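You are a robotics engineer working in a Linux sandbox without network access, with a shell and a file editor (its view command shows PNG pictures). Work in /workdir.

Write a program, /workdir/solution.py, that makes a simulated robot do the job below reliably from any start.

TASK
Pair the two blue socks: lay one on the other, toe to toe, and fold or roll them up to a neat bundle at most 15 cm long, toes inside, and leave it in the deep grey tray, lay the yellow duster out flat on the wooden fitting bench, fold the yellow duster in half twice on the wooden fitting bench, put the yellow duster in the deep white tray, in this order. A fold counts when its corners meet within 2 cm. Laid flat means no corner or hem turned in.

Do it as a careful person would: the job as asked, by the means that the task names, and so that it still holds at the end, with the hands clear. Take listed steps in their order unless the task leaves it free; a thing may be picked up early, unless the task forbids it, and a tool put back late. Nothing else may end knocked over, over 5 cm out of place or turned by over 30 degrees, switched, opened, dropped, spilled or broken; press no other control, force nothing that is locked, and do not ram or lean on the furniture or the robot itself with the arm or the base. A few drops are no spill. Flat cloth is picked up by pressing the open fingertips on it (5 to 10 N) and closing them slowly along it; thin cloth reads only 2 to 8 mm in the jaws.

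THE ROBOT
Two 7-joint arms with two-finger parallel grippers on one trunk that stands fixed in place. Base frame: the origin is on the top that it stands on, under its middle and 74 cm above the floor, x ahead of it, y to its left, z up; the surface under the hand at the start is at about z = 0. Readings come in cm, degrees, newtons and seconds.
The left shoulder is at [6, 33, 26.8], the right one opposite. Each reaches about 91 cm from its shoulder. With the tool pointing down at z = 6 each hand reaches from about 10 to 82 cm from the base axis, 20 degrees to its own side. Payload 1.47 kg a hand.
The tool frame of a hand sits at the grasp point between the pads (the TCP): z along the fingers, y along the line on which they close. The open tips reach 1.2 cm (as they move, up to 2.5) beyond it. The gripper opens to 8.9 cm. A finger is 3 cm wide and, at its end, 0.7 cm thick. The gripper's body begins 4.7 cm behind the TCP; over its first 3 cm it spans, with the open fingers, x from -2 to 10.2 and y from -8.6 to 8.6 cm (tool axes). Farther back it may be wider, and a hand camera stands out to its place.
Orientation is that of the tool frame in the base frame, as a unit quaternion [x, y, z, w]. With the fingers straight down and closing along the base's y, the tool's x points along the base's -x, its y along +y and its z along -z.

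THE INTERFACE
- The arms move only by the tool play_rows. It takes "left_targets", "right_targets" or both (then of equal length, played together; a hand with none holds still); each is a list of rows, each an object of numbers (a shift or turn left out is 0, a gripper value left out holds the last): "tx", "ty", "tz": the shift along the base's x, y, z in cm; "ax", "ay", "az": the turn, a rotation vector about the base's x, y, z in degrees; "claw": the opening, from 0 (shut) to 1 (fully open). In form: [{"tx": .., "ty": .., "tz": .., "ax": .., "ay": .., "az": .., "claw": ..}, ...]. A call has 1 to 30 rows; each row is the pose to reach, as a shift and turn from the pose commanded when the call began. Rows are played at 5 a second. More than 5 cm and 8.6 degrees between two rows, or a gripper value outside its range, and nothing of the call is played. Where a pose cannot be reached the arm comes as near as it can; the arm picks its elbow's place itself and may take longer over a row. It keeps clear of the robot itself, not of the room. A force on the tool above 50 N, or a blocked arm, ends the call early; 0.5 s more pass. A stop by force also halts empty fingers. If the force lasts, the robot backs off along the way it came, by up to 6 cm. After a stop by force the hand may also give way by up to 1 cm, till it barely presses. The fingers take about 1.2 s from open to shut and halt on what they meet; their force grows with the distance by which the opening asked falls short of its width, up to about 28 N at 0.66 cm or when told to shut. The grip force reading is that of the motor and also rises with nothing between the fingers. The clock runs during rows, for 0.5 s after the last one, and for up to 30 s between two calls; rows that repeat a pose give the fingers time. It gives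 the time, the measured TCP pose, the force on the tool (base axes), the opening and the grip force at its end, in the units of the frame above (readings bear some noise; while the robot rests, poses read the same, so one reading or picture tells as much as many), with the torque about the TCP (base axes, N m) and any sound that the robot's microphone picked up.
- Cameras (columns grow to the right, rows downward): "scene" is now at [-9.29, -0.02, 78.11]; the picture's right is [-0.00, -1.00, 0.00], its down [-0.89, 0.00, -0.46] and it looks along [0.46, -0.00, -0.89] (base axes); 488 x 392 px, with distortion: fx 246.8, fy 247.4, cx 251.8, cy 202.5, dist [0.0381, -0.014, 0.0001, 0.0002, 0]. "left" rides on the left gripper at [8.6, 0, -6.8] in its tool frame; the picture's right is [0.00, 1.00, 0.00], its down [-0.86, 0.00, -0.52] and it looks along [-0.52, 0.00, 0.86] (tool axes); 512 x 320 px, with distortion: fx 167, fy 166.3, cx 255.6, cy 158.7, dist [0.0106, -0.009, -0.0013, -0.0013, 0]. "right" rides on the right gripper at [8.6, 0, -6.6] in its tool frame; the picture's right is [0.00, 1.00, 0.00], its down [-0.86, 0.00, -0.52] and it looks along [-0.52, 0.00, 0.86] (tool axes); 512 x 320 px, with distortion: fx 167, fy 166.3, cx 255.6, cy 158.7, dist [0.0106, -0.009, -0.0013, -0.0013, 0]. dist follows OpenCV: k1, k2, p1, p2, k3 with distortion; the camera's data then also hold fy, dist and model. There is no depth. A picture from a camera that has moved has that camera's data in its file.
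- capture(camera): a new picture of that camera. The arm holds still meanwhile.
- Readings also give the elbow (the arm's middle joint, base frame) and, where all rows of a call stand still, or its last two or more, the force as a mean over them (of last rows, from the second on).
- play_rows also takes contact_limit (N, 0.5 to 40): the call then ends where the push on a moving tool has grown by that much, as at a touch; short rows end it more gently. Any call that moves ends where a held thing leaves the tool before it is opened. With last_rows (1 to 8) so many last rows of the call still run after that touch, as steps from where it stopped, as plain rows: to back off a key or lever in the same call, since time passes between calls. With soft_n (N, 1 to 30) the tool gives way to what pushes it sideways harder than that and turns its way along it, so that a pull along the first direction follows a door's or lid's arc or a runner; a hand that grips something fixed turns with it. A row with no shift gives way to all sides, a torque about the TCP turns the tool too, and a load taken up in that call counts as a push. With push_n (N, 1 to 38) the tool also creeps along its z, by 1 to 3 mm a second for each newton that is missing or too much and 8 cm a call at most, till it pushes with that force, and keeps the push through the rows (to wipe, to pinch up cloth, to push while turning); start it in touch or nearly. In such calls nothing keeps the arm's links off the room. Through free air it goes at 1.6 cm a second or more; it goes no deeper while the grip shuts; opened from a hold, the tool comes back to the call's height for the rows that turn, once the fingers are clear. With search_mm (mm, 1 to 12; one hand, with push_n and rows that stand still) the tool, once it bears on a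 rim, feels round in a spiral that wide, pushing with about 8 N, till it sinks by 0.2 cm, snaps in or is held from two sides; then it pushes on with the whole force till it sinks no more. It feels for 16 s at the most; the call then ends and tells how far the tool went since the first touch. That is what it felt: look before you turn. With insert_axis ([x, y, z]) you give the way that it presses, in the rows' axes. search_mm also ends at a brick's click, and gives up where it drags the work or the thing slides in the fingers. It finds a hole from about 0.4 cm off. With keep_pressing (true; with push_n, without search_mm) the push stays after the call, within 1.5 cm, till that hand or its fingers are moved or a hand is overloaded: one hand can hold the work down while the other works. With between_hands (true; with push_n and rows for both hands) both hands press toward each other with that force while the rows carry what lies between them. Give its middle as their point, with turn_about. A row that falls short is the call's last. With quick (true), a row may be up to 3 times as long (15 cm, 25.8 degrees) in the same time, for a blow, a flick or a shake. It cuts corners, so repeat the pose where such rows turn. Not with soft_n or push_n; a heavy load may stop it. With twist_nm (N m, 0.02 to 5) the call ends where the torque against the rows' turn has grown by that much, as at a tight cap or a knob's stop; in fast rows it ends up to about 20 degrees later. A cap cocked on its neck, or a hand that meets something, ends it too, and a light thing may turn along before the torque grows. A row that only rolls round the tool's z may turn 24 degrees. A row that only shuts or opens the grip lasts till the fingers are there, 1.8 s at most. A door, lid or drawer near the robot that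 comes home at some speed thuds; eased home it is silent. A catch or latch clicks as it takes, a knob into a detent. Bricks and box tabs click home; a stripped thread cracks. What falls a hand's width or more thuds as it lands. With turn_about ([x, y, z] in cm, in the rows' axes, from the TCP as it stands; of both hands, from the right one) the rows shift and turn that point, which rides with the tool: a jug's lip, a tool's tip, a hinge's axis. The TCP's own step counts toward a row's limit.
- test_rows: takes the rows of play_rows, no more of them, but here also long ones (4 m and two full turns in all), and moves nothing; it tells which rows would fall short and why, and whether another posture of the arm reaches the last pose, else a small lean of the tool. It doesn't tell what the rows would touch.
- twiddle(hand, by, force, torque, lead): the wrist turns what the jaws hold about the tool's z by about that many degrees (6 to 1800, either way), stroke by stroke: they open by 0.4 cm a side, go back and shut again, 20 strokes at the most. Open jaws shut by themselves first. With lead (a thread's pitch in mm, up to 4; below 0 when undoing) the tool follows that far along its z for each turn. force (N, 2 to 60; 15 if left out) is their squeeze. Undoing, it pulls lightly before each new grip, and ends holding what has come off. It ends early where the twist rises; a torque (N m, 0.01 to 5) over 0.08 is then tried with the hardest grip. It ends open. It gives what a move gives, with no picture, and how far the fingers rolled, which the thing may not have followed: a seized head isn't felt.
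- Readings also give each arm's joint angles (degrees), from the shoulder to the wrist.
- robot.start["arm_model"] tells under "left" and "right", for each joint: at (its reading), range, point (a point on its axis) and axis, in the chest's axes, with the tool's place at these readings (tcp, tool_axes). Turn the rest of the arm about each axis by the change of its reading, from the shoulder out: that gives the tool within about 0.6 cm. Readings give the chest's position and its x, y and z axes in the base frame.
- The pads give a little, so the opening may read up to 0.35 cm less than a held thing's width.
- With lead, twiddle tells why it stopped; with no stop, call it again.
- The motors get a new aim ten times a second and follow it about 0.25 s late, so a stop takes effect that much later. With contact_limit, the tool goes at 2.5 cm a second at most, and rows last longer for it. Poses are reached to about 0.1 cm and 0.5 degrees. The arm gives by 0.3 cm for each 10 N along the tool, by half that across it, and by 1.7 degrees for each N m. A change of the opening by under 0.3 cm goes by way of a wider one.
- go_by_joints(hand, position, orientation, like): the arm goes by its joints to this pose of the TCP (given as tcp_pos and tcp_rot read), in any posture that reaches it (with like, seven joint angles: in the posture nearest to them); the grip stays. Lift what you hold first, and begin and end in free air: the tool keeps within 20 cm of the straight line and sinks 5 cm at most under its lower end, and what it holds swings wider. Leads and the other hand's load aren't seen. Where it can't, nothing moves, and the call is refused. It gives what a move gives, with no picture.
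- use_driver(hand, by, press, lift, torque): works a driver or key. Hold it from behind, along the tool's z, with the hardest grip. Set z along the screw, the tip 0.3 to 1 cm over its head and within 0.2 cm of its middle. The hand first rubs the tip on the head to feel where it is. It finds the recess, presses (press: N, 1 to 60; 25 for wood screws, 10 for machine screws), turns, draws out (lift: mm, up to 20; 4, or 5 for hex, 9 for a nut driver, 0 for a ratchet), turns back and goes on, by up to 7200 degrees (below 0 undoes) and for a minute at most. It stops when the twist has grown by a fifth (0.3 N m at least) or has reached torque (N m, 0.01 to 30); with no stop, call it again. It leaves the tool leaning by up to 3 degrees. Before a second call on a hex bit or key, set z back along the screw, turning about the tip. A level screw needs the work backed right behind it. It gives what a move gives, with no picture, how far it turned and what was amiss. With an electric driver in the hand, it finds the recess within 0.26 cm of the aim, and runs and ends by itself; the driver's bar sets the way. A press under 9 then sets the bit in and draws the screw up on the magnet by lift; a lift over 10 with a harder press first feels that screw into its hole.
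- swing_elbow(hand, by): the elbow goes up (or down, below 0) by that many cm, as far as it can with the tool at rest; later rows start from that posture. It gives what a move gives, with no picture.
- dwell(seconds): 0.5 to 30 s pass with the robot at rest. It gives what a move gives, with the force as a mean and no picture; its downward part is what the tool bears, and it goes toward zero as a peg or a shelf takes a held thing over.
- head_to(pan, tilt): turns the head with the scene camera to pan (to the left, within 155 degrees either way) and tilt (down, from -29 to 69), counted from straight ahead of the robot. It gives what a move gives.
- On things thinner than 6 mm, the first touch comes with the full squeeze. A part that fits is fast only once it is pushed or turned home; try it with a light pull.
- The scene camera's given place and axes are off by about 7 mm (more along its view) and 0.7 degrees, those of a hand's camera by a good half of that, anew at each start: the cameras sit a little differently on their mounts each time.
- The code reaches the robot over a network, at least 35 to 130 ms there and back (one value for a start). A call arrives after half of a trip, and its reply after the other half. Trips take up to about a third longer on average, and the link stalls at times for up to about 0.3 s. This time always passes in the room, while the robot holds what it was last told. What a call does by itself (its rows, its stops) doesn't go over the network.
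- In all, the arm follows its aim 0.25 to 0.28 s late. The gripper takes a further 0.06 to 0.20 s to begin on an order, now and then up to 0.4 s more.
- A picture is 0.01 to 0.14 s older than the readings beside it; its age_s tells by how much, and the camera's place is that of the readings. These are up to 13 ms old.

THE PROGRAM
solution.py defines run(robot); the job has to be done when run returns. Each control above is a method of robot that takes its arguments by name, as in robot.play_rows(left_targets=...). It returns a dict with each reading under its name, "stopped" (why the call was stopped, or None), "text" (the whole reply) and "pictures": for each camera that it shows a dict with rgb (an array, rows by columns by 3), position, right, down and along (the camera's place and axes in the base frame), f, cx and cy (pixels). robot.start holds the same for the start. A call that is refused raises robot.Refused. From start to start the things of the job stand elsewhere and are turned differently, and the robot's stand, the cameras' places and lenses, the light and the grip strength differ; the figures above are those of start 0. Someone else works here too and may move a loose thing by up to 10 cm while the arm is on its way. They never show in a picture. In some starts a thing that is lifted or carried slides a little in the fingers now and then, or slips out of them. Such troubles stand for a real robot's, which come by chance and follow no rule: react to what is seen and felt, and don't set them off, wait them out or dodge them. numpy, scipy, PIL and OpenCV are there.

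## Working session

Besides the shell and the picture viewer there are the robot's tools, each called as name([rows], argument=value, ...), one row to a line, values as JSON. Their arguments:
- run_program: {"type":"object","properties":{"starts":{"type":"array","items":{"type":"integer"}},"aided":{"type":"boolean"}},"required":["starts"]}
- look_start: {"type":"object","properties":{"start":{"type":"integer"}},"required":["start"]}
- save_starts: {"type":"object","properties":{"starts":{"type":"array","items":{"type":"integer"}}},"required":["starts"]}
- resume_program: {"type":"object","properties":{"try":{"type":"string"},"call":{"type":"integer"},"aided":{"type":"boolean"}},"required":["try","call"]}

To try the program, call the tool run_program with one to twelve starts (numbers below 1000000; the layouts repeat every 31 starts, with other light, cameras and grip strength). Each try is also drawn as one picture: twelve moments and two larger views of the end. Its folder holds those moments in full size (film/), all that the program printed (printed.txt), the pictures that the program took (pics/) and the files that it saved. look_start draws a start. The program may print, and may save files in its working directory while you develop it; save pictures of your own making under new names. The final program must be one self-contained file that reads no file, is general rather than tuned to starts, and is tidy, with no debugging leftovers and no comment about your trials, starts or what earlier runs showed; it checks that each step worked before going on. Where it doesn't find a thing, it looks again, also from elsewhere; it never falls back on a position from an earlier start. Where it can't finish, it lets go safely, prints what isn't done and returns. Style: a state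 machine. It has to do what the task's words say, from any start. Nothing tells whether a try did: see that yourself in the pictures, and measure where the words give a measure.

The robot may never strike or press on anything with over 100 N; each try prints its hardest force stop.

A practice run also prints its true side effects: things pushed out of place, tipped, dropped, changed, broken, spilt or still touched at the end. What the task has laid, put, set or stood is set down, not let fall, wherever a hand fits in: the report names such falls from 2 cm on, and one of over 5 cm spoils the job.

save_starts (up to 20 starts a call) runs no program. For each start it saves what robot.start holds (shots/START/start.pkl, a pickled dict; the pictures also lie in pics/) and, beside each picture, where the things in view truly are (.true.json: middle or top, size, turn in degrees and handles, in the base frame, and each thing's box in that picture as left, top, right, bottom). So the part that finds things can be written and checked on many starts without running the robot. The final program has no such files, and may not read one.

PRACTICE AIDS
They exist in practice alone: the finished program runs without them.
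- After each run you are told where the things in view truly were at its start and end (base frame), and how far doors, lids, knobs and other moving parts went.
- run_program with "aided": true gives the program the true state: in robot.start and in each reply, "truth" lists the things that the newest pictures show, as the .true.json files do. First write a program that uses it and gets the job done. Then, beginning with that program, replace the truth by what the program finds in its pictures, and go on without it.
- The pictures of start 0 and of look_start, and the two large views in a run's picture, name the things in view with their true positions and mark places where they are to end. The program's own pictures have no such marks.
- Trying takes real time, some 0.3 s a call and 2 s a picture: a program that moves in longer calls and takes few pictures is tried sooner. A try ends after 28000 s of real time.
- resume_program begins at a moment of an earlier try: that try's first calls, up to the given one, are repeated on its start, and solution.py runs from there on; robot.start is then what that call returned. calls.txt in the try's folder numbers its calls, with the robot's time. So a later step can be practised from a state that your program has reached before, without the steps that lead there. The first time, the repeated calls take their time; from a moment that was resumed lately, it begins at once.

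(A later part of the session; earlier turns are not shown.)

run_program(aided=true, starts=[465,466,469,472,473,474,476,480,484,485,491,495])

```text
start 465: the program ran to its end; ended at 343 s after 167 calls; force stops 0; side effects: none; picture: runs/036_start465/film.png
truly, at the start (base frame, cm): blue sock middle [40.0, 58.6, 0.3], its own corners (two of the hem, then the upper outer ends) [[21.9, 63.0, 0.6], [39.4, 50.2, 0.2], [59.4, 60.1, 0.3], [55.7, 66.7, 0.6]], the middle of its top edge [37.2, 59.8, 0.2], 100% lying open; blue sock middle [40.0, 46.9, 0.3], its own corners (two of the hem, then the upper outer ends) [[21.9, 51.3, 0.6], [39.4, 38.5, 0.2], [59.4, 48.4, 0.3], [55.7, 55.0, 0.6]], the middle of its top edge [37.2, 48.1, 0.2], 100% lying open; yellow duster middle [56.2, 32.4, 1.9], its own corners [[65.4, 38.7, 1.5], [64.7, 28.0, 0.3], [45.4, 26.5, 0.5], [60.3, 42.5, 1.5]], 30% lying open; wooden fitting bench top [34.5, -0.5, 0.0], turned -90.0 degrees; deep white tray top [25.5, 9.8, 0.4], turned -34.0 degrees; deep white tray middle [25.5, 9.8, 2.3], turned -34.0 degrees
truly, at the end (base frame, cm): deep grey tray top [7.2, 54.9, 0.4], turned -92.0 degrees; blue sock middle [40.0, 58.6, 0.3], its own corners (two of the hem, then the upper outer ends) [[21.9, 63.0, 0.6], [39.4, 50.2, 0.2], [59.4, 60.1, 0.3], [55.7, 66.7, 0.6]], the middle of its top edge [37.2, 59.8, 0.2], 100% lying open; blue sock middle [40.0, 46.9, 0.3], its own corners (two of the hem, then the upper outer ends) [[21.9, 51.3, 0.6], [39.4, 38.5, 0.2], [59.4, 48.4, 0.3], [55.7, 55.0, 0.6]], the middle of its top edge [37.2, 48.1, 0.2], 100% lying open; yellow duster middle [47.1, -18.9, 1.3], its own corners [[50.7, -10.1, 1.2], [50.6, -10.1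, 0.5], [53.3, -11.5, 0.3], [51.7, -11.6, 2.2]], 27% lying open; wooden fitting bench top [34.5, -0.5, 0.0], turned -90.0 degrees; deep white tray top [25.5, 9.8, 0.4], turned -34.0 degrees; deep grey tray middle [7.2, 54.9, 2.3], turned -92.0 degrees; deep white tray middle [25.5, 9.8, 2.3], turned -34.0 degrees
Not done: folding it in half again; putting it in the white tray.

start 466: the program ran to its end; ended at 249 s after 118 calls; force stops 0; side effects: none; picture: runs/036_start466/film.png
truly, at the start (base frame, cm): blue sock middle [40.0, 78.6, 0.3], its own corners (two of the hem, then the upper outer ends) [[21.9, 83.0, 0.6], [39.4, 70.2, 0.2], [59.4, 80.1, 0.3], [55.7, 86.7, 0.6]], the middle of its top edge [37.2, 79.8, 0.2], 100% lying open; blue sock middle [40.0, 66.9, 0.3], its own corners (two of the hem, then the upper outer ends) [[21.9, 71.3, 0.6], [39.4, 58.5, 0.2], [59.4, 68.4, 0.3], [55.7, 75.0, 0.6]], the middle of its top edge [37.2, 68.1, 0.2], 100% lying open; yellow duster middle [56.2, 52.4, 1.9], its own corners [[65.4, 58.7, 1.5], [64.7, 48.0, 0.3], [45.4, 46.5, 0.5], [60.3, 62.5, 1.5]], 30% lying open; wooden fitting bench top [34.5, 19.5, 0.0], turned -90.0 degrees; deep white tray top [30.2, 33.6, 0.4], turned 82.0 degrees; deep white tray middle [30.2, 33.6, 2.3], turned 82.0 degrees
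truly, at the end (base frame, cm): deep grey tray top [11.0, 69.5, 0.4], turned -88.0 degrees; blue sock middle [40.0, 78.6, 0.3], its own corners (two of the hem, then the upper outer ends) [[21.9, 83.0, 0.6], [39.4, 70.2, 0.2], [59.4, 80.1, 0.3], [55.7, 86.7, 0.6]], the middle of its top edge [37.2, 79.8, 0.2], 100% lying open; blue sock middle [40.0, 66.9, 0.3], its own corners (two of the hem, then the upper outer ends) [[21.9, 71.3, 0.6], [39.4, 58.5, 0.2], [59.4, 68.4, 0.3], [55.7, 75.0, 0.6]], the middle of its top edge [37.2, 68.1, 0.2], 100% lying open; yellow duster middle [57.2, 8.9, 1.4], its own corners [[67.1, 9.3, 0.4], [57.3, 20.1, 0.8], [57.4, 20.3, 0.3], [61.4, 12.9, 0.3]], 34% lying open; wooden fitting bench top [34.5, 19.5, 0.0], turned -90.0 degrees; deep white tray top [30.2, 33.6, 0.4], turned 82.0 degrees; deep grey tray middle [11.0, 69.5, 2.3], turned -88.0 degrees; deep white tray middle [30.2, 33.6, 2.3], turned 82.0 degrees
Not done: folding it in half again; putting it in the white tray.

start 469: the program ran to its end; ended at 270 s after 123 calls; force stops 0; side effects: none; picture: runs/036_start469/film.png
truly, at the start (base frame, cm): blue sock middle [40.0, 58.7, 0.3], its own corners (two of the hem, then the upper outer ends) [[21.9, 63.0, 0.6], [39.3, 50.2, 0.2], [59.4, 60.1, 0.3], [55.6, 66.7, 0.6]], the middle of its top edge [37.2, 59.8, 0.2], 100% lying open; blue sock middle [40.0, 47.0, 0.3], its own corners (two of the hem, then the upper outer ends) [[21.9, 51.3, 0.6], [39.3, 38.5, 0.2], [59.4, 48.4, 0.3], [55.6, 55.0, 0.6]], the middle of its top edge [37.2, 48.1, 0.2], 100% lying open; yellow duster middle [56.2, 32.5, 1.9], its own corners [[65.4, 38.7, 1.5], [64.6, 28.0, 0.3], [45.4, 26.5, 0.5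], [60.3, 42.5, 1.5]], 30% lying open; wooden fitting bench top [34.5, -0.5, 0.0], turned -90.0 degrees; deep white tray top [21.3, 16.4, 0.4], turned 8.0 degrees; deep white tray middle [21.3, 16.4, 2.3], turned 8.0 degrees; deep grey tray middle [7.8, 52.7, 2.3], turned -171.0 degrees
truly, at the end (base frame, cm): blue sock middle [40.0, 58.7, 0.3], its own corners (two of the hem, then the upper outer ends) [[21.9, 63.0, 0.6], [39.3, 50.2, 0.2], [59.4, 60.1, 0.3], [55.6, 66.7, 0.6]], the middle of its top edge [37.2, 59.8, 0.2], 100% lying open; blue sock middle [40.0, 47.0, 0.3], its own corners (two of the hem, then the upper outer ends) [[21.9, 51.3, 0.6], [39.3, 38.5, 0.2], [59.4, 48.4, 0.3], [55.6, 55.0, 0.6]], the middle of its top edge [37.2, 48.1, 0.2], 100% lying open; yellow duster middle [47.2, -18.4, 1.2], its own corners [[53.3, -25.9, 0.3], [55.2, -21.9, 3.2], [56.1, -19.0, 0.3], [56.6, -22.9, 0.3]], 29% lying open; wooden fitting bench top [34.5, -0.5, 0.0], turned -90.0 degrees; deep white tray top [21.3, 16.4, 0.4], turned 8.0 degrees; deep grey tray middle [7.8, 52.7, 2.3], turned -171.0 degrees; deep white tray middle [21.3, 16.4, 2.3], turned 8.0 degrees
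Not done: folding it in half again; putting it in the white tray.

start 472: the program ran to its end; ended at 241 s after 114 calls; force stops 0; side effects: none; picture: runs/036_start472/film.png
truly, at the start (base frame, cm): blue sock middle [40.0, 58.7, 0.3], its own corners (two of the hem, then the upper outer ends) [[21.9, 63.0, 0.6], [39.3, 50.2, 0.2], [59.4, 60.1, 0.3], [55.6, 66.7, 0.6]], the middle of its top edge [37.2, 59.8, 0.2], 100% lying open; blue sock middle [40.0, 47.0, 0.3], its own corners (two of the hem, then the upper outer ends) [[21.9, 51.3, 0.6], [39.3, 38.5, 0.2], [59.4, 48.4, 0.3], [55.6, 55.0, 0.6]], the middle of its top edge [37.2, 48.1, 0.2], 100% lying open; yellow duster middle [56.2, 32.5, 1.9], its own corners [[65.4, 38.7, 1.5], [64.6, 28.0, 0.3], [45.4, 26.5, 0.5], [60.3, 42.5, 1.5]], 30% lying open; wooden fitting bench top [34.5, -0.5, 0.0], turned -90.0 degrees; deep white tray top [16.4, 13.0, 0.4], turned 88.0 degrees; deep white tray middle [16.4, 13.0, 2.3], turned 88.0 degrees; deep grey tray middle [11.6, 51.8, 2.3], turned -89.0 degrees
truly, at the end (base frame, cm): blue sock middle [40.0, 58.7, 0.3], its own corners (two of the hem, then the upper outer ends) [[21.9, 63.0, 0.6], [39.3, 50.2, 0.2], [59.4, 60.1, 0.3], [55.6, 66.7, 0.6]], the middle of its top edge [37.2, 59.8, 0.2], 100% lying open; blue sock middle [40.0, 47.0, 0.3], its own corners (two of the hem, then the upper outer ends) [[21.9, 51.3, 0.6], [39.3, 38.5, 0.2], [59.4, 48.4, 0.3], [55.6, 55.0, 0.6]], the middle of its top edge [37.2, 48.1, 0.2], 100% lying open; yellow duster middle [40.1, -27.0, 1.4], its own corners [[40.1, -32.1, 0.3], [39.4, -34.3, 3.9], [46.6, -35.5, 0.3], [42.8, -37.9, 0.3]], 32% lying open; wooden fitting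 bench top [34.5, -0.5, 0.0], turned -90.0 degrees; deep white tray top [16.4, 13.0, 0.4], turned 88.0 degrees; deep grey tray middle [11.6, 51.8, 2.3], turned -89.0 degrees
Not done: folding it in half again; putting it in the white tray.

start 473: the program ran to its end; ended at 255 s after 121 calls; force stops 0; side effects: none; picture: runs/036_start473/film.png
truly, at the start (base frame, cm): blue sock middle [40.0, 58.6, 0.3], its own corners (two of the hem, then the upper outer ends) [[21.9, 63.0, 0.6], [39.4, 50.2, 0.2], [59.4, 60.1, 0.3], [55.7, 66.7, 0.6]], the middle of its top edge [37.2, 59.8, 0.2], 100% lying open; blue sock middle [40.0, 46.9, 0.3], its own corners (two of the hem, then the upper outer ends) [[21.9, 51.3, 0.6], [39.4, 38.5, 0.2], [59.4, 48.4, 0.3], [55.7, 55.0, 0.6]], the middle of its top edge [37.2, 48.1, 0.2], 100% lying open; yellow duster middle [56.2, 32.4, 1.9], its own corners [[65.4, 38.7, 1.5], [64.7, 28.0, 0.3], [45.4, 26.5, 0.5], [60.3, 42.5, 1.5]], 30% lying open; wooden fitting bench top [34.5, -0.5, 0.0], turned -90.0 degrees; deep white tray top [23.7, 15.4, 0.4], turned -98.0 degrees; deep white tray middle [23.7, 15.4, 2.3], turned -98.0 degrees; deep grey tray middle [9.8, 53.5, 2.3], turned -98.0 degrees
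truly, at the end (base frame, cm): deep grey tray top [9.8, 53.5, 0.4], turned -98.0 degrees; blue sock middle [40.0, 58.6, 0.3], its own corners (two of the hem, then the upper outer ends) [[21.9, 63.0, 0.6], [39.4, 50.2, 0.2], [59.4, 60.1, 0.3], [55.7, 66.7, 0.6]], the middle of its top edge [37.2, 59.8, 0.2], 100% lying open; blue sock middle [40.0, 46.9, 0.3], its own corners (two of the hem, then the upper outer ends) [[21.9, 51.3, 0.6], [39.4, 38.5, 0.2], [59.4, 48.4, 0.3], [55.7, 55.0, 0.6]], the middle of its top edge [37.2, 48.1, 0.2], 100% lying open; yellow duster middle [52.9, -14.3, 1.7], its own corners [[57.5, -5.9, 0.6], [58.8, -6.5, 0.4], [53.5, -11.4, 0.2], [58.7, -8.9, 3.0]], 27% lying open; wooden fitting bench top [34.5, -0.5, 0.0], turned -90.0 degrees; deep white tray top [23.7, 15.4, 0.4], turned -98.0 degrees; deep grey tray middle [9.8, 53.5, 2.3], turned -98.0 degrees; deep white tray middle [23.7, 15.4, 2.3], turned -98.0 degrees
Not done: folding it in half again; putting it in the white tray.

start 474: the program ran to its end; ended at 318 s after 167 calls; force stops 0; side effects: none; picture: runs/036_start474/film.png
truly, at the start (base frame, cm): blue sock middle [40.0, 58.6, 0.3], its own corners (two of the hem, then the upper outer ends) [[21.9, 63.0, 0.6], [39.4, 50.2, 0.2], [59.4, 60.1, 0.3], [55.7, 66.7, 0.6]], the middle of its top edge [37.2, 59.8, 0.2], 100% lying open; blue sock middle [40.0, 46.9, 0.3], its own corners (two of the hem, then the upper outer ends) [[21.9, 51.3, 0.6], [39.4, 38.5, 0.2], [59.4, 48.4, 0.3], [55.7, 55.0, 0.6]], the middle of its top edge [37.2, 48.1, 0.2], 100% lying open; yellow duster middle [56.2, 32.4, 1.9], its own corners [[65.4, 38.7, 1.5], [64.7, 28.0, 0.3], [45.4, 26.5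, 0.5], [60.3, 42.5, 1.5]], 30% lying open; wooden fitting bench top [34.5, -0.5, 0.0], turned -90.0 degrees; deep white tray top [24.0, 18.1, 0.4], turned -77.0 degrees; deep white tray middle [24.0, 18.1, 2.3], turned -77.0 degrees; deep grey tray middle [8.5, 52.5, 2.3], turned -78.0 degrees
truly, at the end (base frame, cm): deep grey tray top [8.5, 52.5, 0.4], turned -78.0 degrees; blue sock middle [40.0, 58.6, 0.3], its own corners (two of the hem, then the upper outer ends) [[21.9, 63.0, 0.6], [39.4, 50.2, 0.2], [59.4, 60.1, 0.3], [55.7, 66.7, 0.6]], the middle of its top edge [37.2, 59.8, 0.2], 100% lying open; blue sock middle [40.0, 46.9, 0.3], its own corners (two of the hem, then the upper outer ends) [[21.9, 51.3, 0.6], [39.4, 38.5, 0.2], [59.4, 48.4, 0.3], [55.7, 55.0, 0.6]], the middle of its top edge [37.2, 48.1, 0.2], 100% lying open; yellow duster middle [36.0, -26.9, 1.3], its own corners [[31.6, -35.7, 0.3], [34.4, -35.0, 2.6], [35.5, -36.6, 1.5], [36.2, -37.1, 0.3]], 30% lying open; wooden fitting bench top [34.5, -0.5, 0.0], turned -90.0 degrees; deep white tray top [24.0, 18.1, 0.4], turned -77.0 degrees; deep grey tray middle [8.5, 52.5, 2.3], turned -78.0 degrees; deep white tray middle [24.0, 18.1, 2.3], turned -77.0 degrees
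Not done: folding it in half again; putting it in the white tray.

start 476: the program ran to its end; ended at 371 s after 174 calls; force stops 2, the hardest at 53 N; side effects: none; picture: runs/036_start476/film.png
truly, at the start (base frame, cm): blue sock middle [40.0, 58.6, 0.3], its own corners (two of the hem, then the upper outer ends) [[21.9, 63.0, 0.6], [39.4, 50.2, 0.2], [59.4, 60.1, 0.3], [55.7, 66.7, 0.6]], the middle of its top edge [37.2, 59.8, 0.2], 100% lying open; blue sock middle [40.0, 46.9, 0.3], its own corners (two of the hem, then the upper outer ends) [[21.9, 51.3, 0.6], [39.4, 38.5, 0.2], [59.4, 48.4, 0.3], [55.7, 55.0, 0.6]], the middle of its top edge [37.2, 48.1, 0.2], 100% lying open; yellow duster middle [56.2, 32.4, 1.9], its own corners [[65.4, 38.7, 1.5], [64.7, 28.0, 0.3], [45.4, 26.5, 0.5], [60.3, 42.5, 1.5]], 30% lying open; wooden fitting bench top [34.5, -0.5, 0.0], turned -90.0 degrees; deep white tray top [22.3, 17.4, 0.4], turned -98.0 degrees; deep white tray middle [22.3, 17.4, 2.3], turned -98.0 degrees; deep grey tray middle [8.3, 51.4, 2.3], turned -90.0 degrees
truly, at the end (base frame, cm): deep grey tray top [8.3, 51.4, 0.4], turned -90.0 degrees; blue sock middle [40.0, 58.6, 0.3], its own corners (two of the hem, then the upper outer ends) [[21.9, 63.0, 0.6], [39.4, 50.2, 0.2], [59.4, 60.1, 0.3], [55.7, 66.7, 0.6]], the middle of its top edge [37.2, 59.8, 0.2], 100% lying open; blue sock middle [40.0, 46.9, 0.3], its own corners (two of the hem, then the upper outer ends) [[21.9, 51.3, 0.6], [39.4, 38.5, 0.2], [59.4, 48.4, 0.3], [55.7, 55.0, 0.6]], the middle of its top edge [37.2, 48.1, 0.2], 100% lying open; yellow duster middle [41.4, -11.9, 1.2], its own corners [[36.4, -3.6, 0.6], [35.5, -5.4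, 3.1], [33.9, -7.3, 0.3], [34.5, -4.3, 0.3]], 28% lying open; wooden fitting bench top [34.5, -0.5, 0.0], turned -90.0 degrees; deep white tray top [22.3, 17.4, 0.4], turned -98.0 degrees; deep grey tray middle [8.3, 51.4, 2.3], turned -90.0 degrees; deep white tray middle [22.3, 17.4, 2.3], turned -98.0 degrees
Not done: folding it in half again; putting it in the white tray.

start 480: the program ran to its end; ended at 207 s after 99 calls; force stops 0; side effects: none; picture: runs/036_start480/film.png
truly, at the start (base frame, cm): blue sock middle [40.0, 58.7, 0.3], its own corners (two of the hem, then the upper outer ends) [[21.9, 63.0, 0.6], [39.3, 50.2, 0.2], [59.4, 60.1, 0.3], [55.6, 66.7, 0.6]], the middle of its top edge [37.2, 59.8, 0.2], 100% lying open; blue sock middle [40.0, 47.0, 0.3], its own corners (two of the hem, then the upper outer ends) [[21.9, 51.3, 0.6], [39.3, 38.5, 0.2], [59.4, 48.4, 0.3], [55.6, 55.0, 0.6]], the middle of its top edge [37.2, 48.1, 0.2], 100% lying open; yellow duster middle [56.2, 32.5, 1.9], its own corners [[65.4, 38.7, 1.5], [64.6, 28.0, 0.3], [45.4, 26.5, 0.5], [60.3, 42.5, 1.5]], 30% lying open; wooden fitting bench top [34.5, -0.5, 0.0], turned -90.0 degrees; deep white tray top [28.8, 19.9, 0.4], turned -138.0 degrees; deep white tray middle [28.8, 19.9, 2.3], turned -138.0 degrees; deep grey tray middle [8.9, 53.7, 2.3], turned -94.0 degrees
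truly, at the end (base frame, cm): blue sock middle [40.0, 58.7, 0.3], its own corners (two of the hem, then the upper outer ends) [[21.9, 63.0, 0.6], [39.3, 50.2, 0.2], [59.4, 60.1, 0.3], [55.6, 66.7, 0.6]], the middle of its top edge [37.2, 59.8, 0.2], 100% lying open; blue sock middle [40.0, 47.0, 0.3], its own corners (two of the hem, then the upper outer ends) [[21.9, 51.3, 0.6], [39.3, 38.5, 0.2], [59.4, 48.4, 0.3], [55.6, 55.0, 0.6]], the middle of its top edge [37.2, 48.1, 0.2], 100% lying open; yellow duster middle [39.3, -28.0, 1.4], its own corners [[39.7, -33.2, 0.3], [38.6, -35.5, 2.9], [41.5, -37.3, 1.1], [44.4, -38.9, 0.3]], 31% lying open; wooden fitting bench top [34.5, -0.5, 0.0], turned -90.0 degrees; deep white tray top [28.8, 19.9, 0.4], turned -138.0 degrees; deep grey tray middle [8.9, 53.7, 2.3], turned -94.0 degrees; deep white tray middle [28.8, 19.9, 2.3], turned -138.0 degrees
Not done: folding it in half again; putting it in the white tray.

start 484: the program ran to its end; ended at 327 s after 157 calls; force stops 0; side effects: none; picture: runs/036_start484/film.png
truly, at the start (base frame, cm): blue sock middle [40.0, 58.6, 0.3], its own corners (two of the hem, then the upper outer ends) [[21.9, 63.0, 0.6], [39.4, 50.2, 0.2], [59.4, 60.1, 0.3], [55.7, 66.7, 0.6]], the middle of its top edge [37.2, 59.8, 0.2], 100% lying open; blue sock middle [40.0, 46.9, 0.3], its own corners (two of the hem, then the upper outer ends) [[21.9, 51.3, 0.6], [39.4, 38.5, 0.2], [59.4, 48.4, 0.3], [55.7, 55.0, 0.6]], the middle of its top edge [37.2, 48.1, 0.2], 100% lying open; yellow duster middle [56.2, 32.4, 1.9], its own corners [[65.4, 38.7, 1.5], [64.7, 28.0, 0.3], [45.4, 26.5, 0.5], [60.3, 42.5, 1.5]], 30% lying open; wooden fitting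 bench top [34.5, -0.5, 0.0], turned -90.0 degrees; deep white tray top [30.3, 21.4, 0.4], turned -123.0 degrees; deep white tray middle [30.3, 21.4, 2.3], turned -123.0 degrees; deep grey tray middle [6.7, 53.6, 2.3], turned -86.0 degrees
truly, at the end (base frame, cm): deep grey tray top [6.7, 53.6, 0.4], turned -86.0 degrees; blue sock middle [40.0, 58.6, 0.3], its own corners (two of the hem, then the upper outer ends) [[21.9, 63.0, 0.6], [39.4, 50.2, 0.2], [59.4, 60.1, 0.3], [55.7, 66.7, 0.6]], the middle of its top edge [37.2, 59.8, 0.2], 100% lying open; blue sock middle [40.0, 46.9, 0.3], its own corners (two of the hem, then the upper outer ends) [[21.9, 51.3, 0.6], [39.4, 38.5, 0.2], [59.4, 48.4, 0.3], [55.7, 55.0, 0.6]], the middle of its top edge [37.2, 48.1, 0.2], 100% lying open; yellow duster middle [51.9, -12.5, 1.3], its own corners [[59.7, -6.0, 0.3], [56.9, -6.3, 2.8], [56.3, -4.8, 1.2], [55.1, -2.3, 0.3]], 30% lying open; wooden fitting bench top [34.5, -0.5, 0.0], turned -90.0 degrees; deep white tray top [30.3, 21.4, 0.4], turned -123.0 degrees; deep grey tray middle [6.7, 53.6, 2.3], turned -86.0 degrees; deep white tray middle [30.3, 21.4, 2.3], turned -123.0 degrees
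Not done: folding it in half again; putting it in the white tray.

start 485: the program ran to its end; ended at 272 s after 118 calls; force stops 0; side effects: none; picture: runs/036_start485/film.png
truly, at the start (base frame, cm): blue sock middle [40.0, 58.6, 0.3], its own corners (two of the hem, then the upper outer ends) [[21.9, 63.0, 0.6], [39.4, 50.2, 0.2], [59.4, 60.1, 0.3], [55.7, 66.7, 0.6]], the middle of its top edge [37.2, 59.8, 0.2], 100% lying open; blue sock middle [40.0, 46.9, 0.3], its own corners (two of the hem, then the upper outer ends) [[21.9, 51.3, 0.6], [39.4, 38.5, 0.2], [59.4, 48.4, 0.3], [55.7, 55.0, 0.6]], the middle of its top edge [37.2, 48.1, 0.2], 100% lying open; yellow duster middle [56.2, 32.4, 1.9], its own corners [[65.4, 38.7, 1.5], [64.7, 28.0, 0.3], [45.4, 26.5, 0.5], [60.3, 42.5, 1.5]], 30% lying open; wooden fitting bench top [34.5, -0.5, 0.0], turned -90.0 degrees; deep white tray top [18.0, 14.5, 0.4], turned 97.0 degrees; deep white tray middle [18.0, 14.5, 2.3], turned 97.0 degrees; deep grey tray middle [7.3, 52.1, 2.3], turned -81.0 degrees
truly, at the end (base frame, cm): deep grey tray top [7.3, 52.1, 0.4], turned -81.0 degrees; blue sock middle [40.0, 58.6, 0.3], its own corners (two of the hem, then the upper outer ends) [[21.9, 63.0, 0.6], [39.4, 50.2, 0.2], [59.4, 60.1, 0.3], [55.7, 66.7, 0.6]], the middle of its top edge [37.2, 59.8, 0.2], 100% lying open; blue sock middle [40.0, 46.9, 0.3], its own corners (two of the hem, then the upper outer ends) [[21.9, 51.3, 0.6], [39.4, 38.5, 0.2], [59.4, 48.4, 0.3], [55.7, 55.0, 0.6]], the middle of its top edge [37.2, 48.1, 0.2], 100% lying open; yellow duster middle [56.9, -15.2, 0.6], its own corners [[54.1, 4.3, 0.3], [55.1, -7.9, 0.3], [62.9, -35.1, 0.6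], [40.8, -21.7, 0.4]], 72% lying open; wooden fitting bench top [34.5, -0.5, 0.0], turned -90.0 degrees; deep white tray top [18.0, 14.5, 0.4], turned 97.0 degrees
Not done: laying the duster out flat; folding the duster in half; folding it in half again; putting it in the white tray.

start 491: the program ran to its end; ended at 199 s after 100 calls; force stops 0; side effects: none; picture: runs/036_start491/film.png
truly, at the start (base frame, cm): blue sock middle [40.0, 58.6, 0.3], its own corners (two of the hem, then the upper outer ends) [[21.9, 63.0, 0.6], [39.4, 50.2, 0.2], [59.4, 60.1, 0.3], [55.7, 66.7, 0.6]], the middle of its top edge [37.2, 59.8, 0.2], 100% lying open; blue sock middle [40.0, 46.9, 0.3], its own corners (two of the hem, then the upper outer ends) [[21.9, 51.3, 0.6], [39.4, 38.5, 0.2], [59.4, 48.4, 0.3], [55.7, 55.0, 0.6]], the middle of its top edge [37.2, 48.1, 0.2], 100% lying open; yellow duster middle [56.2, 32.4, 1.9], its own corners [[65.4, 38.7, 1.5], [64.7, 28.0, 0.3], [45.4, 26.5, 0.5], [60.3, 42.5, 1.5]], 30% lying open; wooden fitting bench top [34.5, -0.5, 0.0], turned -90.0 degrees; deep white tray top [24.3, 13.0, 0.4], turned 130.0 degrees; deep white tray middle [24.3, 13.0, 2.3], turned 130.0 degrees
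truly, at the end (base frame, cm): blue sock middle [40.0, 58.6, 0.3], its own corners (two of the hem, then the upper outer ends) [[21.9, 63.0, 0.6], [39.4, 50.2, 0.2], [59.4, 60.1, 0.3], [55.7, 66.7, 0.6]], the middle of its top edge [37.2, 59.8, 0.2], 100% lying open; blue sock middle [40.0, 46.9, 0.3], its own corners (two of the hem, then the upper outer ends) [[21.9, 51.3, 0.6], [39.4, 38.5, 0.2], [59.4, 48.4, 0.3], [55.7, 55.0, 0.6]], the middle of its top edge [37.2, 48.1, 0.2], 100% lying open; yellow duster middle [37.6, -26.3, 1.4], its own corners [[42.2, -29.1, 0.3], [35.6, -34.8, 1.8], [39.8, -35.5, 1.5], [38.4, -36.7, 0.3]], 28% lying open; wooden fitting bench top [34.5, -0.5, 0.0], turned -90.0 degrees; deep white tray top [24.3, 13.0, 0.4], turned 130.0 degrees; deep grey tray middle [9.2, 50.0, 2.3], turned 179.0 degrees
Not done: folding it in half again; putting it in the white tray.

start 495: the program ran to its end; ended at 271 s after 123 calls; force stops 0; side effects: none; picture: runs/036_start495/film.png
truly, at the start (base frame, cm): deep grey tray top [3.0, 64.0, 0.4], turned -98.0 degrees; blue sock middle [35.0, 73.6, 0.3], its own corners (two of the hem, then the upper outer ends) [[16.9, 78.0, 0.6], [34.4, 65.2, 0.2], [54.4, 75.1, 0.3], [50.7, 81.7, 0.6]], the middle of its top edge [32.2, 74.8, 0.2], 100% lying open; blue sock middle [35.0, 61.9, 0.3], its own corners (two of the hem, then the upper outer ends) [[16.9, 66.3, 0.6], [34.4, 53.5, 0.2], [54.4, 63.4, 0.3], [50.7, 70.0, 0.6]], the middle of its top edge [32.2, 63.1, 0.2], 100% lying open; yellow duster middle [51.2, 47.4, 1.9], its own corners [[60.4, 53.7, 1.5], [59.7, 43.0, 0.3], [40.4, 41.5, 0.5], [55.3, 57.5, 1.5]], 30% lying open; wooden fitting bench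 top [29.5, 14.5, 0.0], turned -90.0 degrees; deep white tray top [29.1, 25.0, 0.4], turned -172.0 degrees; deep white tray middle [29.1, 25.0, 2.3], turned -172.0 degrees
truly, at the end (base frame, cm): deep grey tray top [3.0, 64.0, 0.4], turned -98.0 degrees; blue sock middle [35.0, 61.9, 0.3], its own corners (two of the hem, then the upper outer ends) [[16.9, 66.3, 0.6], [34.4, 53.5, 0.2], [54.4, 63.4, 0.3], [50.7, 70.0, 0.6]], the middle of its top edge [32.2, 63.1, 0.2], 100% lying open; yellow duster middle [48.0, -12.7, 1.6], its own corners [[50.1, -3.7, 0.6], [45.8, -1.9, 0.3], [47.2, -7.8, 0.3], [53.3, -5.0, 0.5]], 28% lying open; wooden fitting bench top [29.5, 14.5, 0.0], turned -90.0 degrees; deep white tray top [29.1, 25.0, 0.4], turned -172.0 degrees; deep grey tray middle [3.0, 64.0, 2.3], turned -98.0 degrees; deep white tray middle [29.1, 25.0, 2.3], turned -172.0 degrees
Not done: folding it in half again; putting it in the white tray.
```

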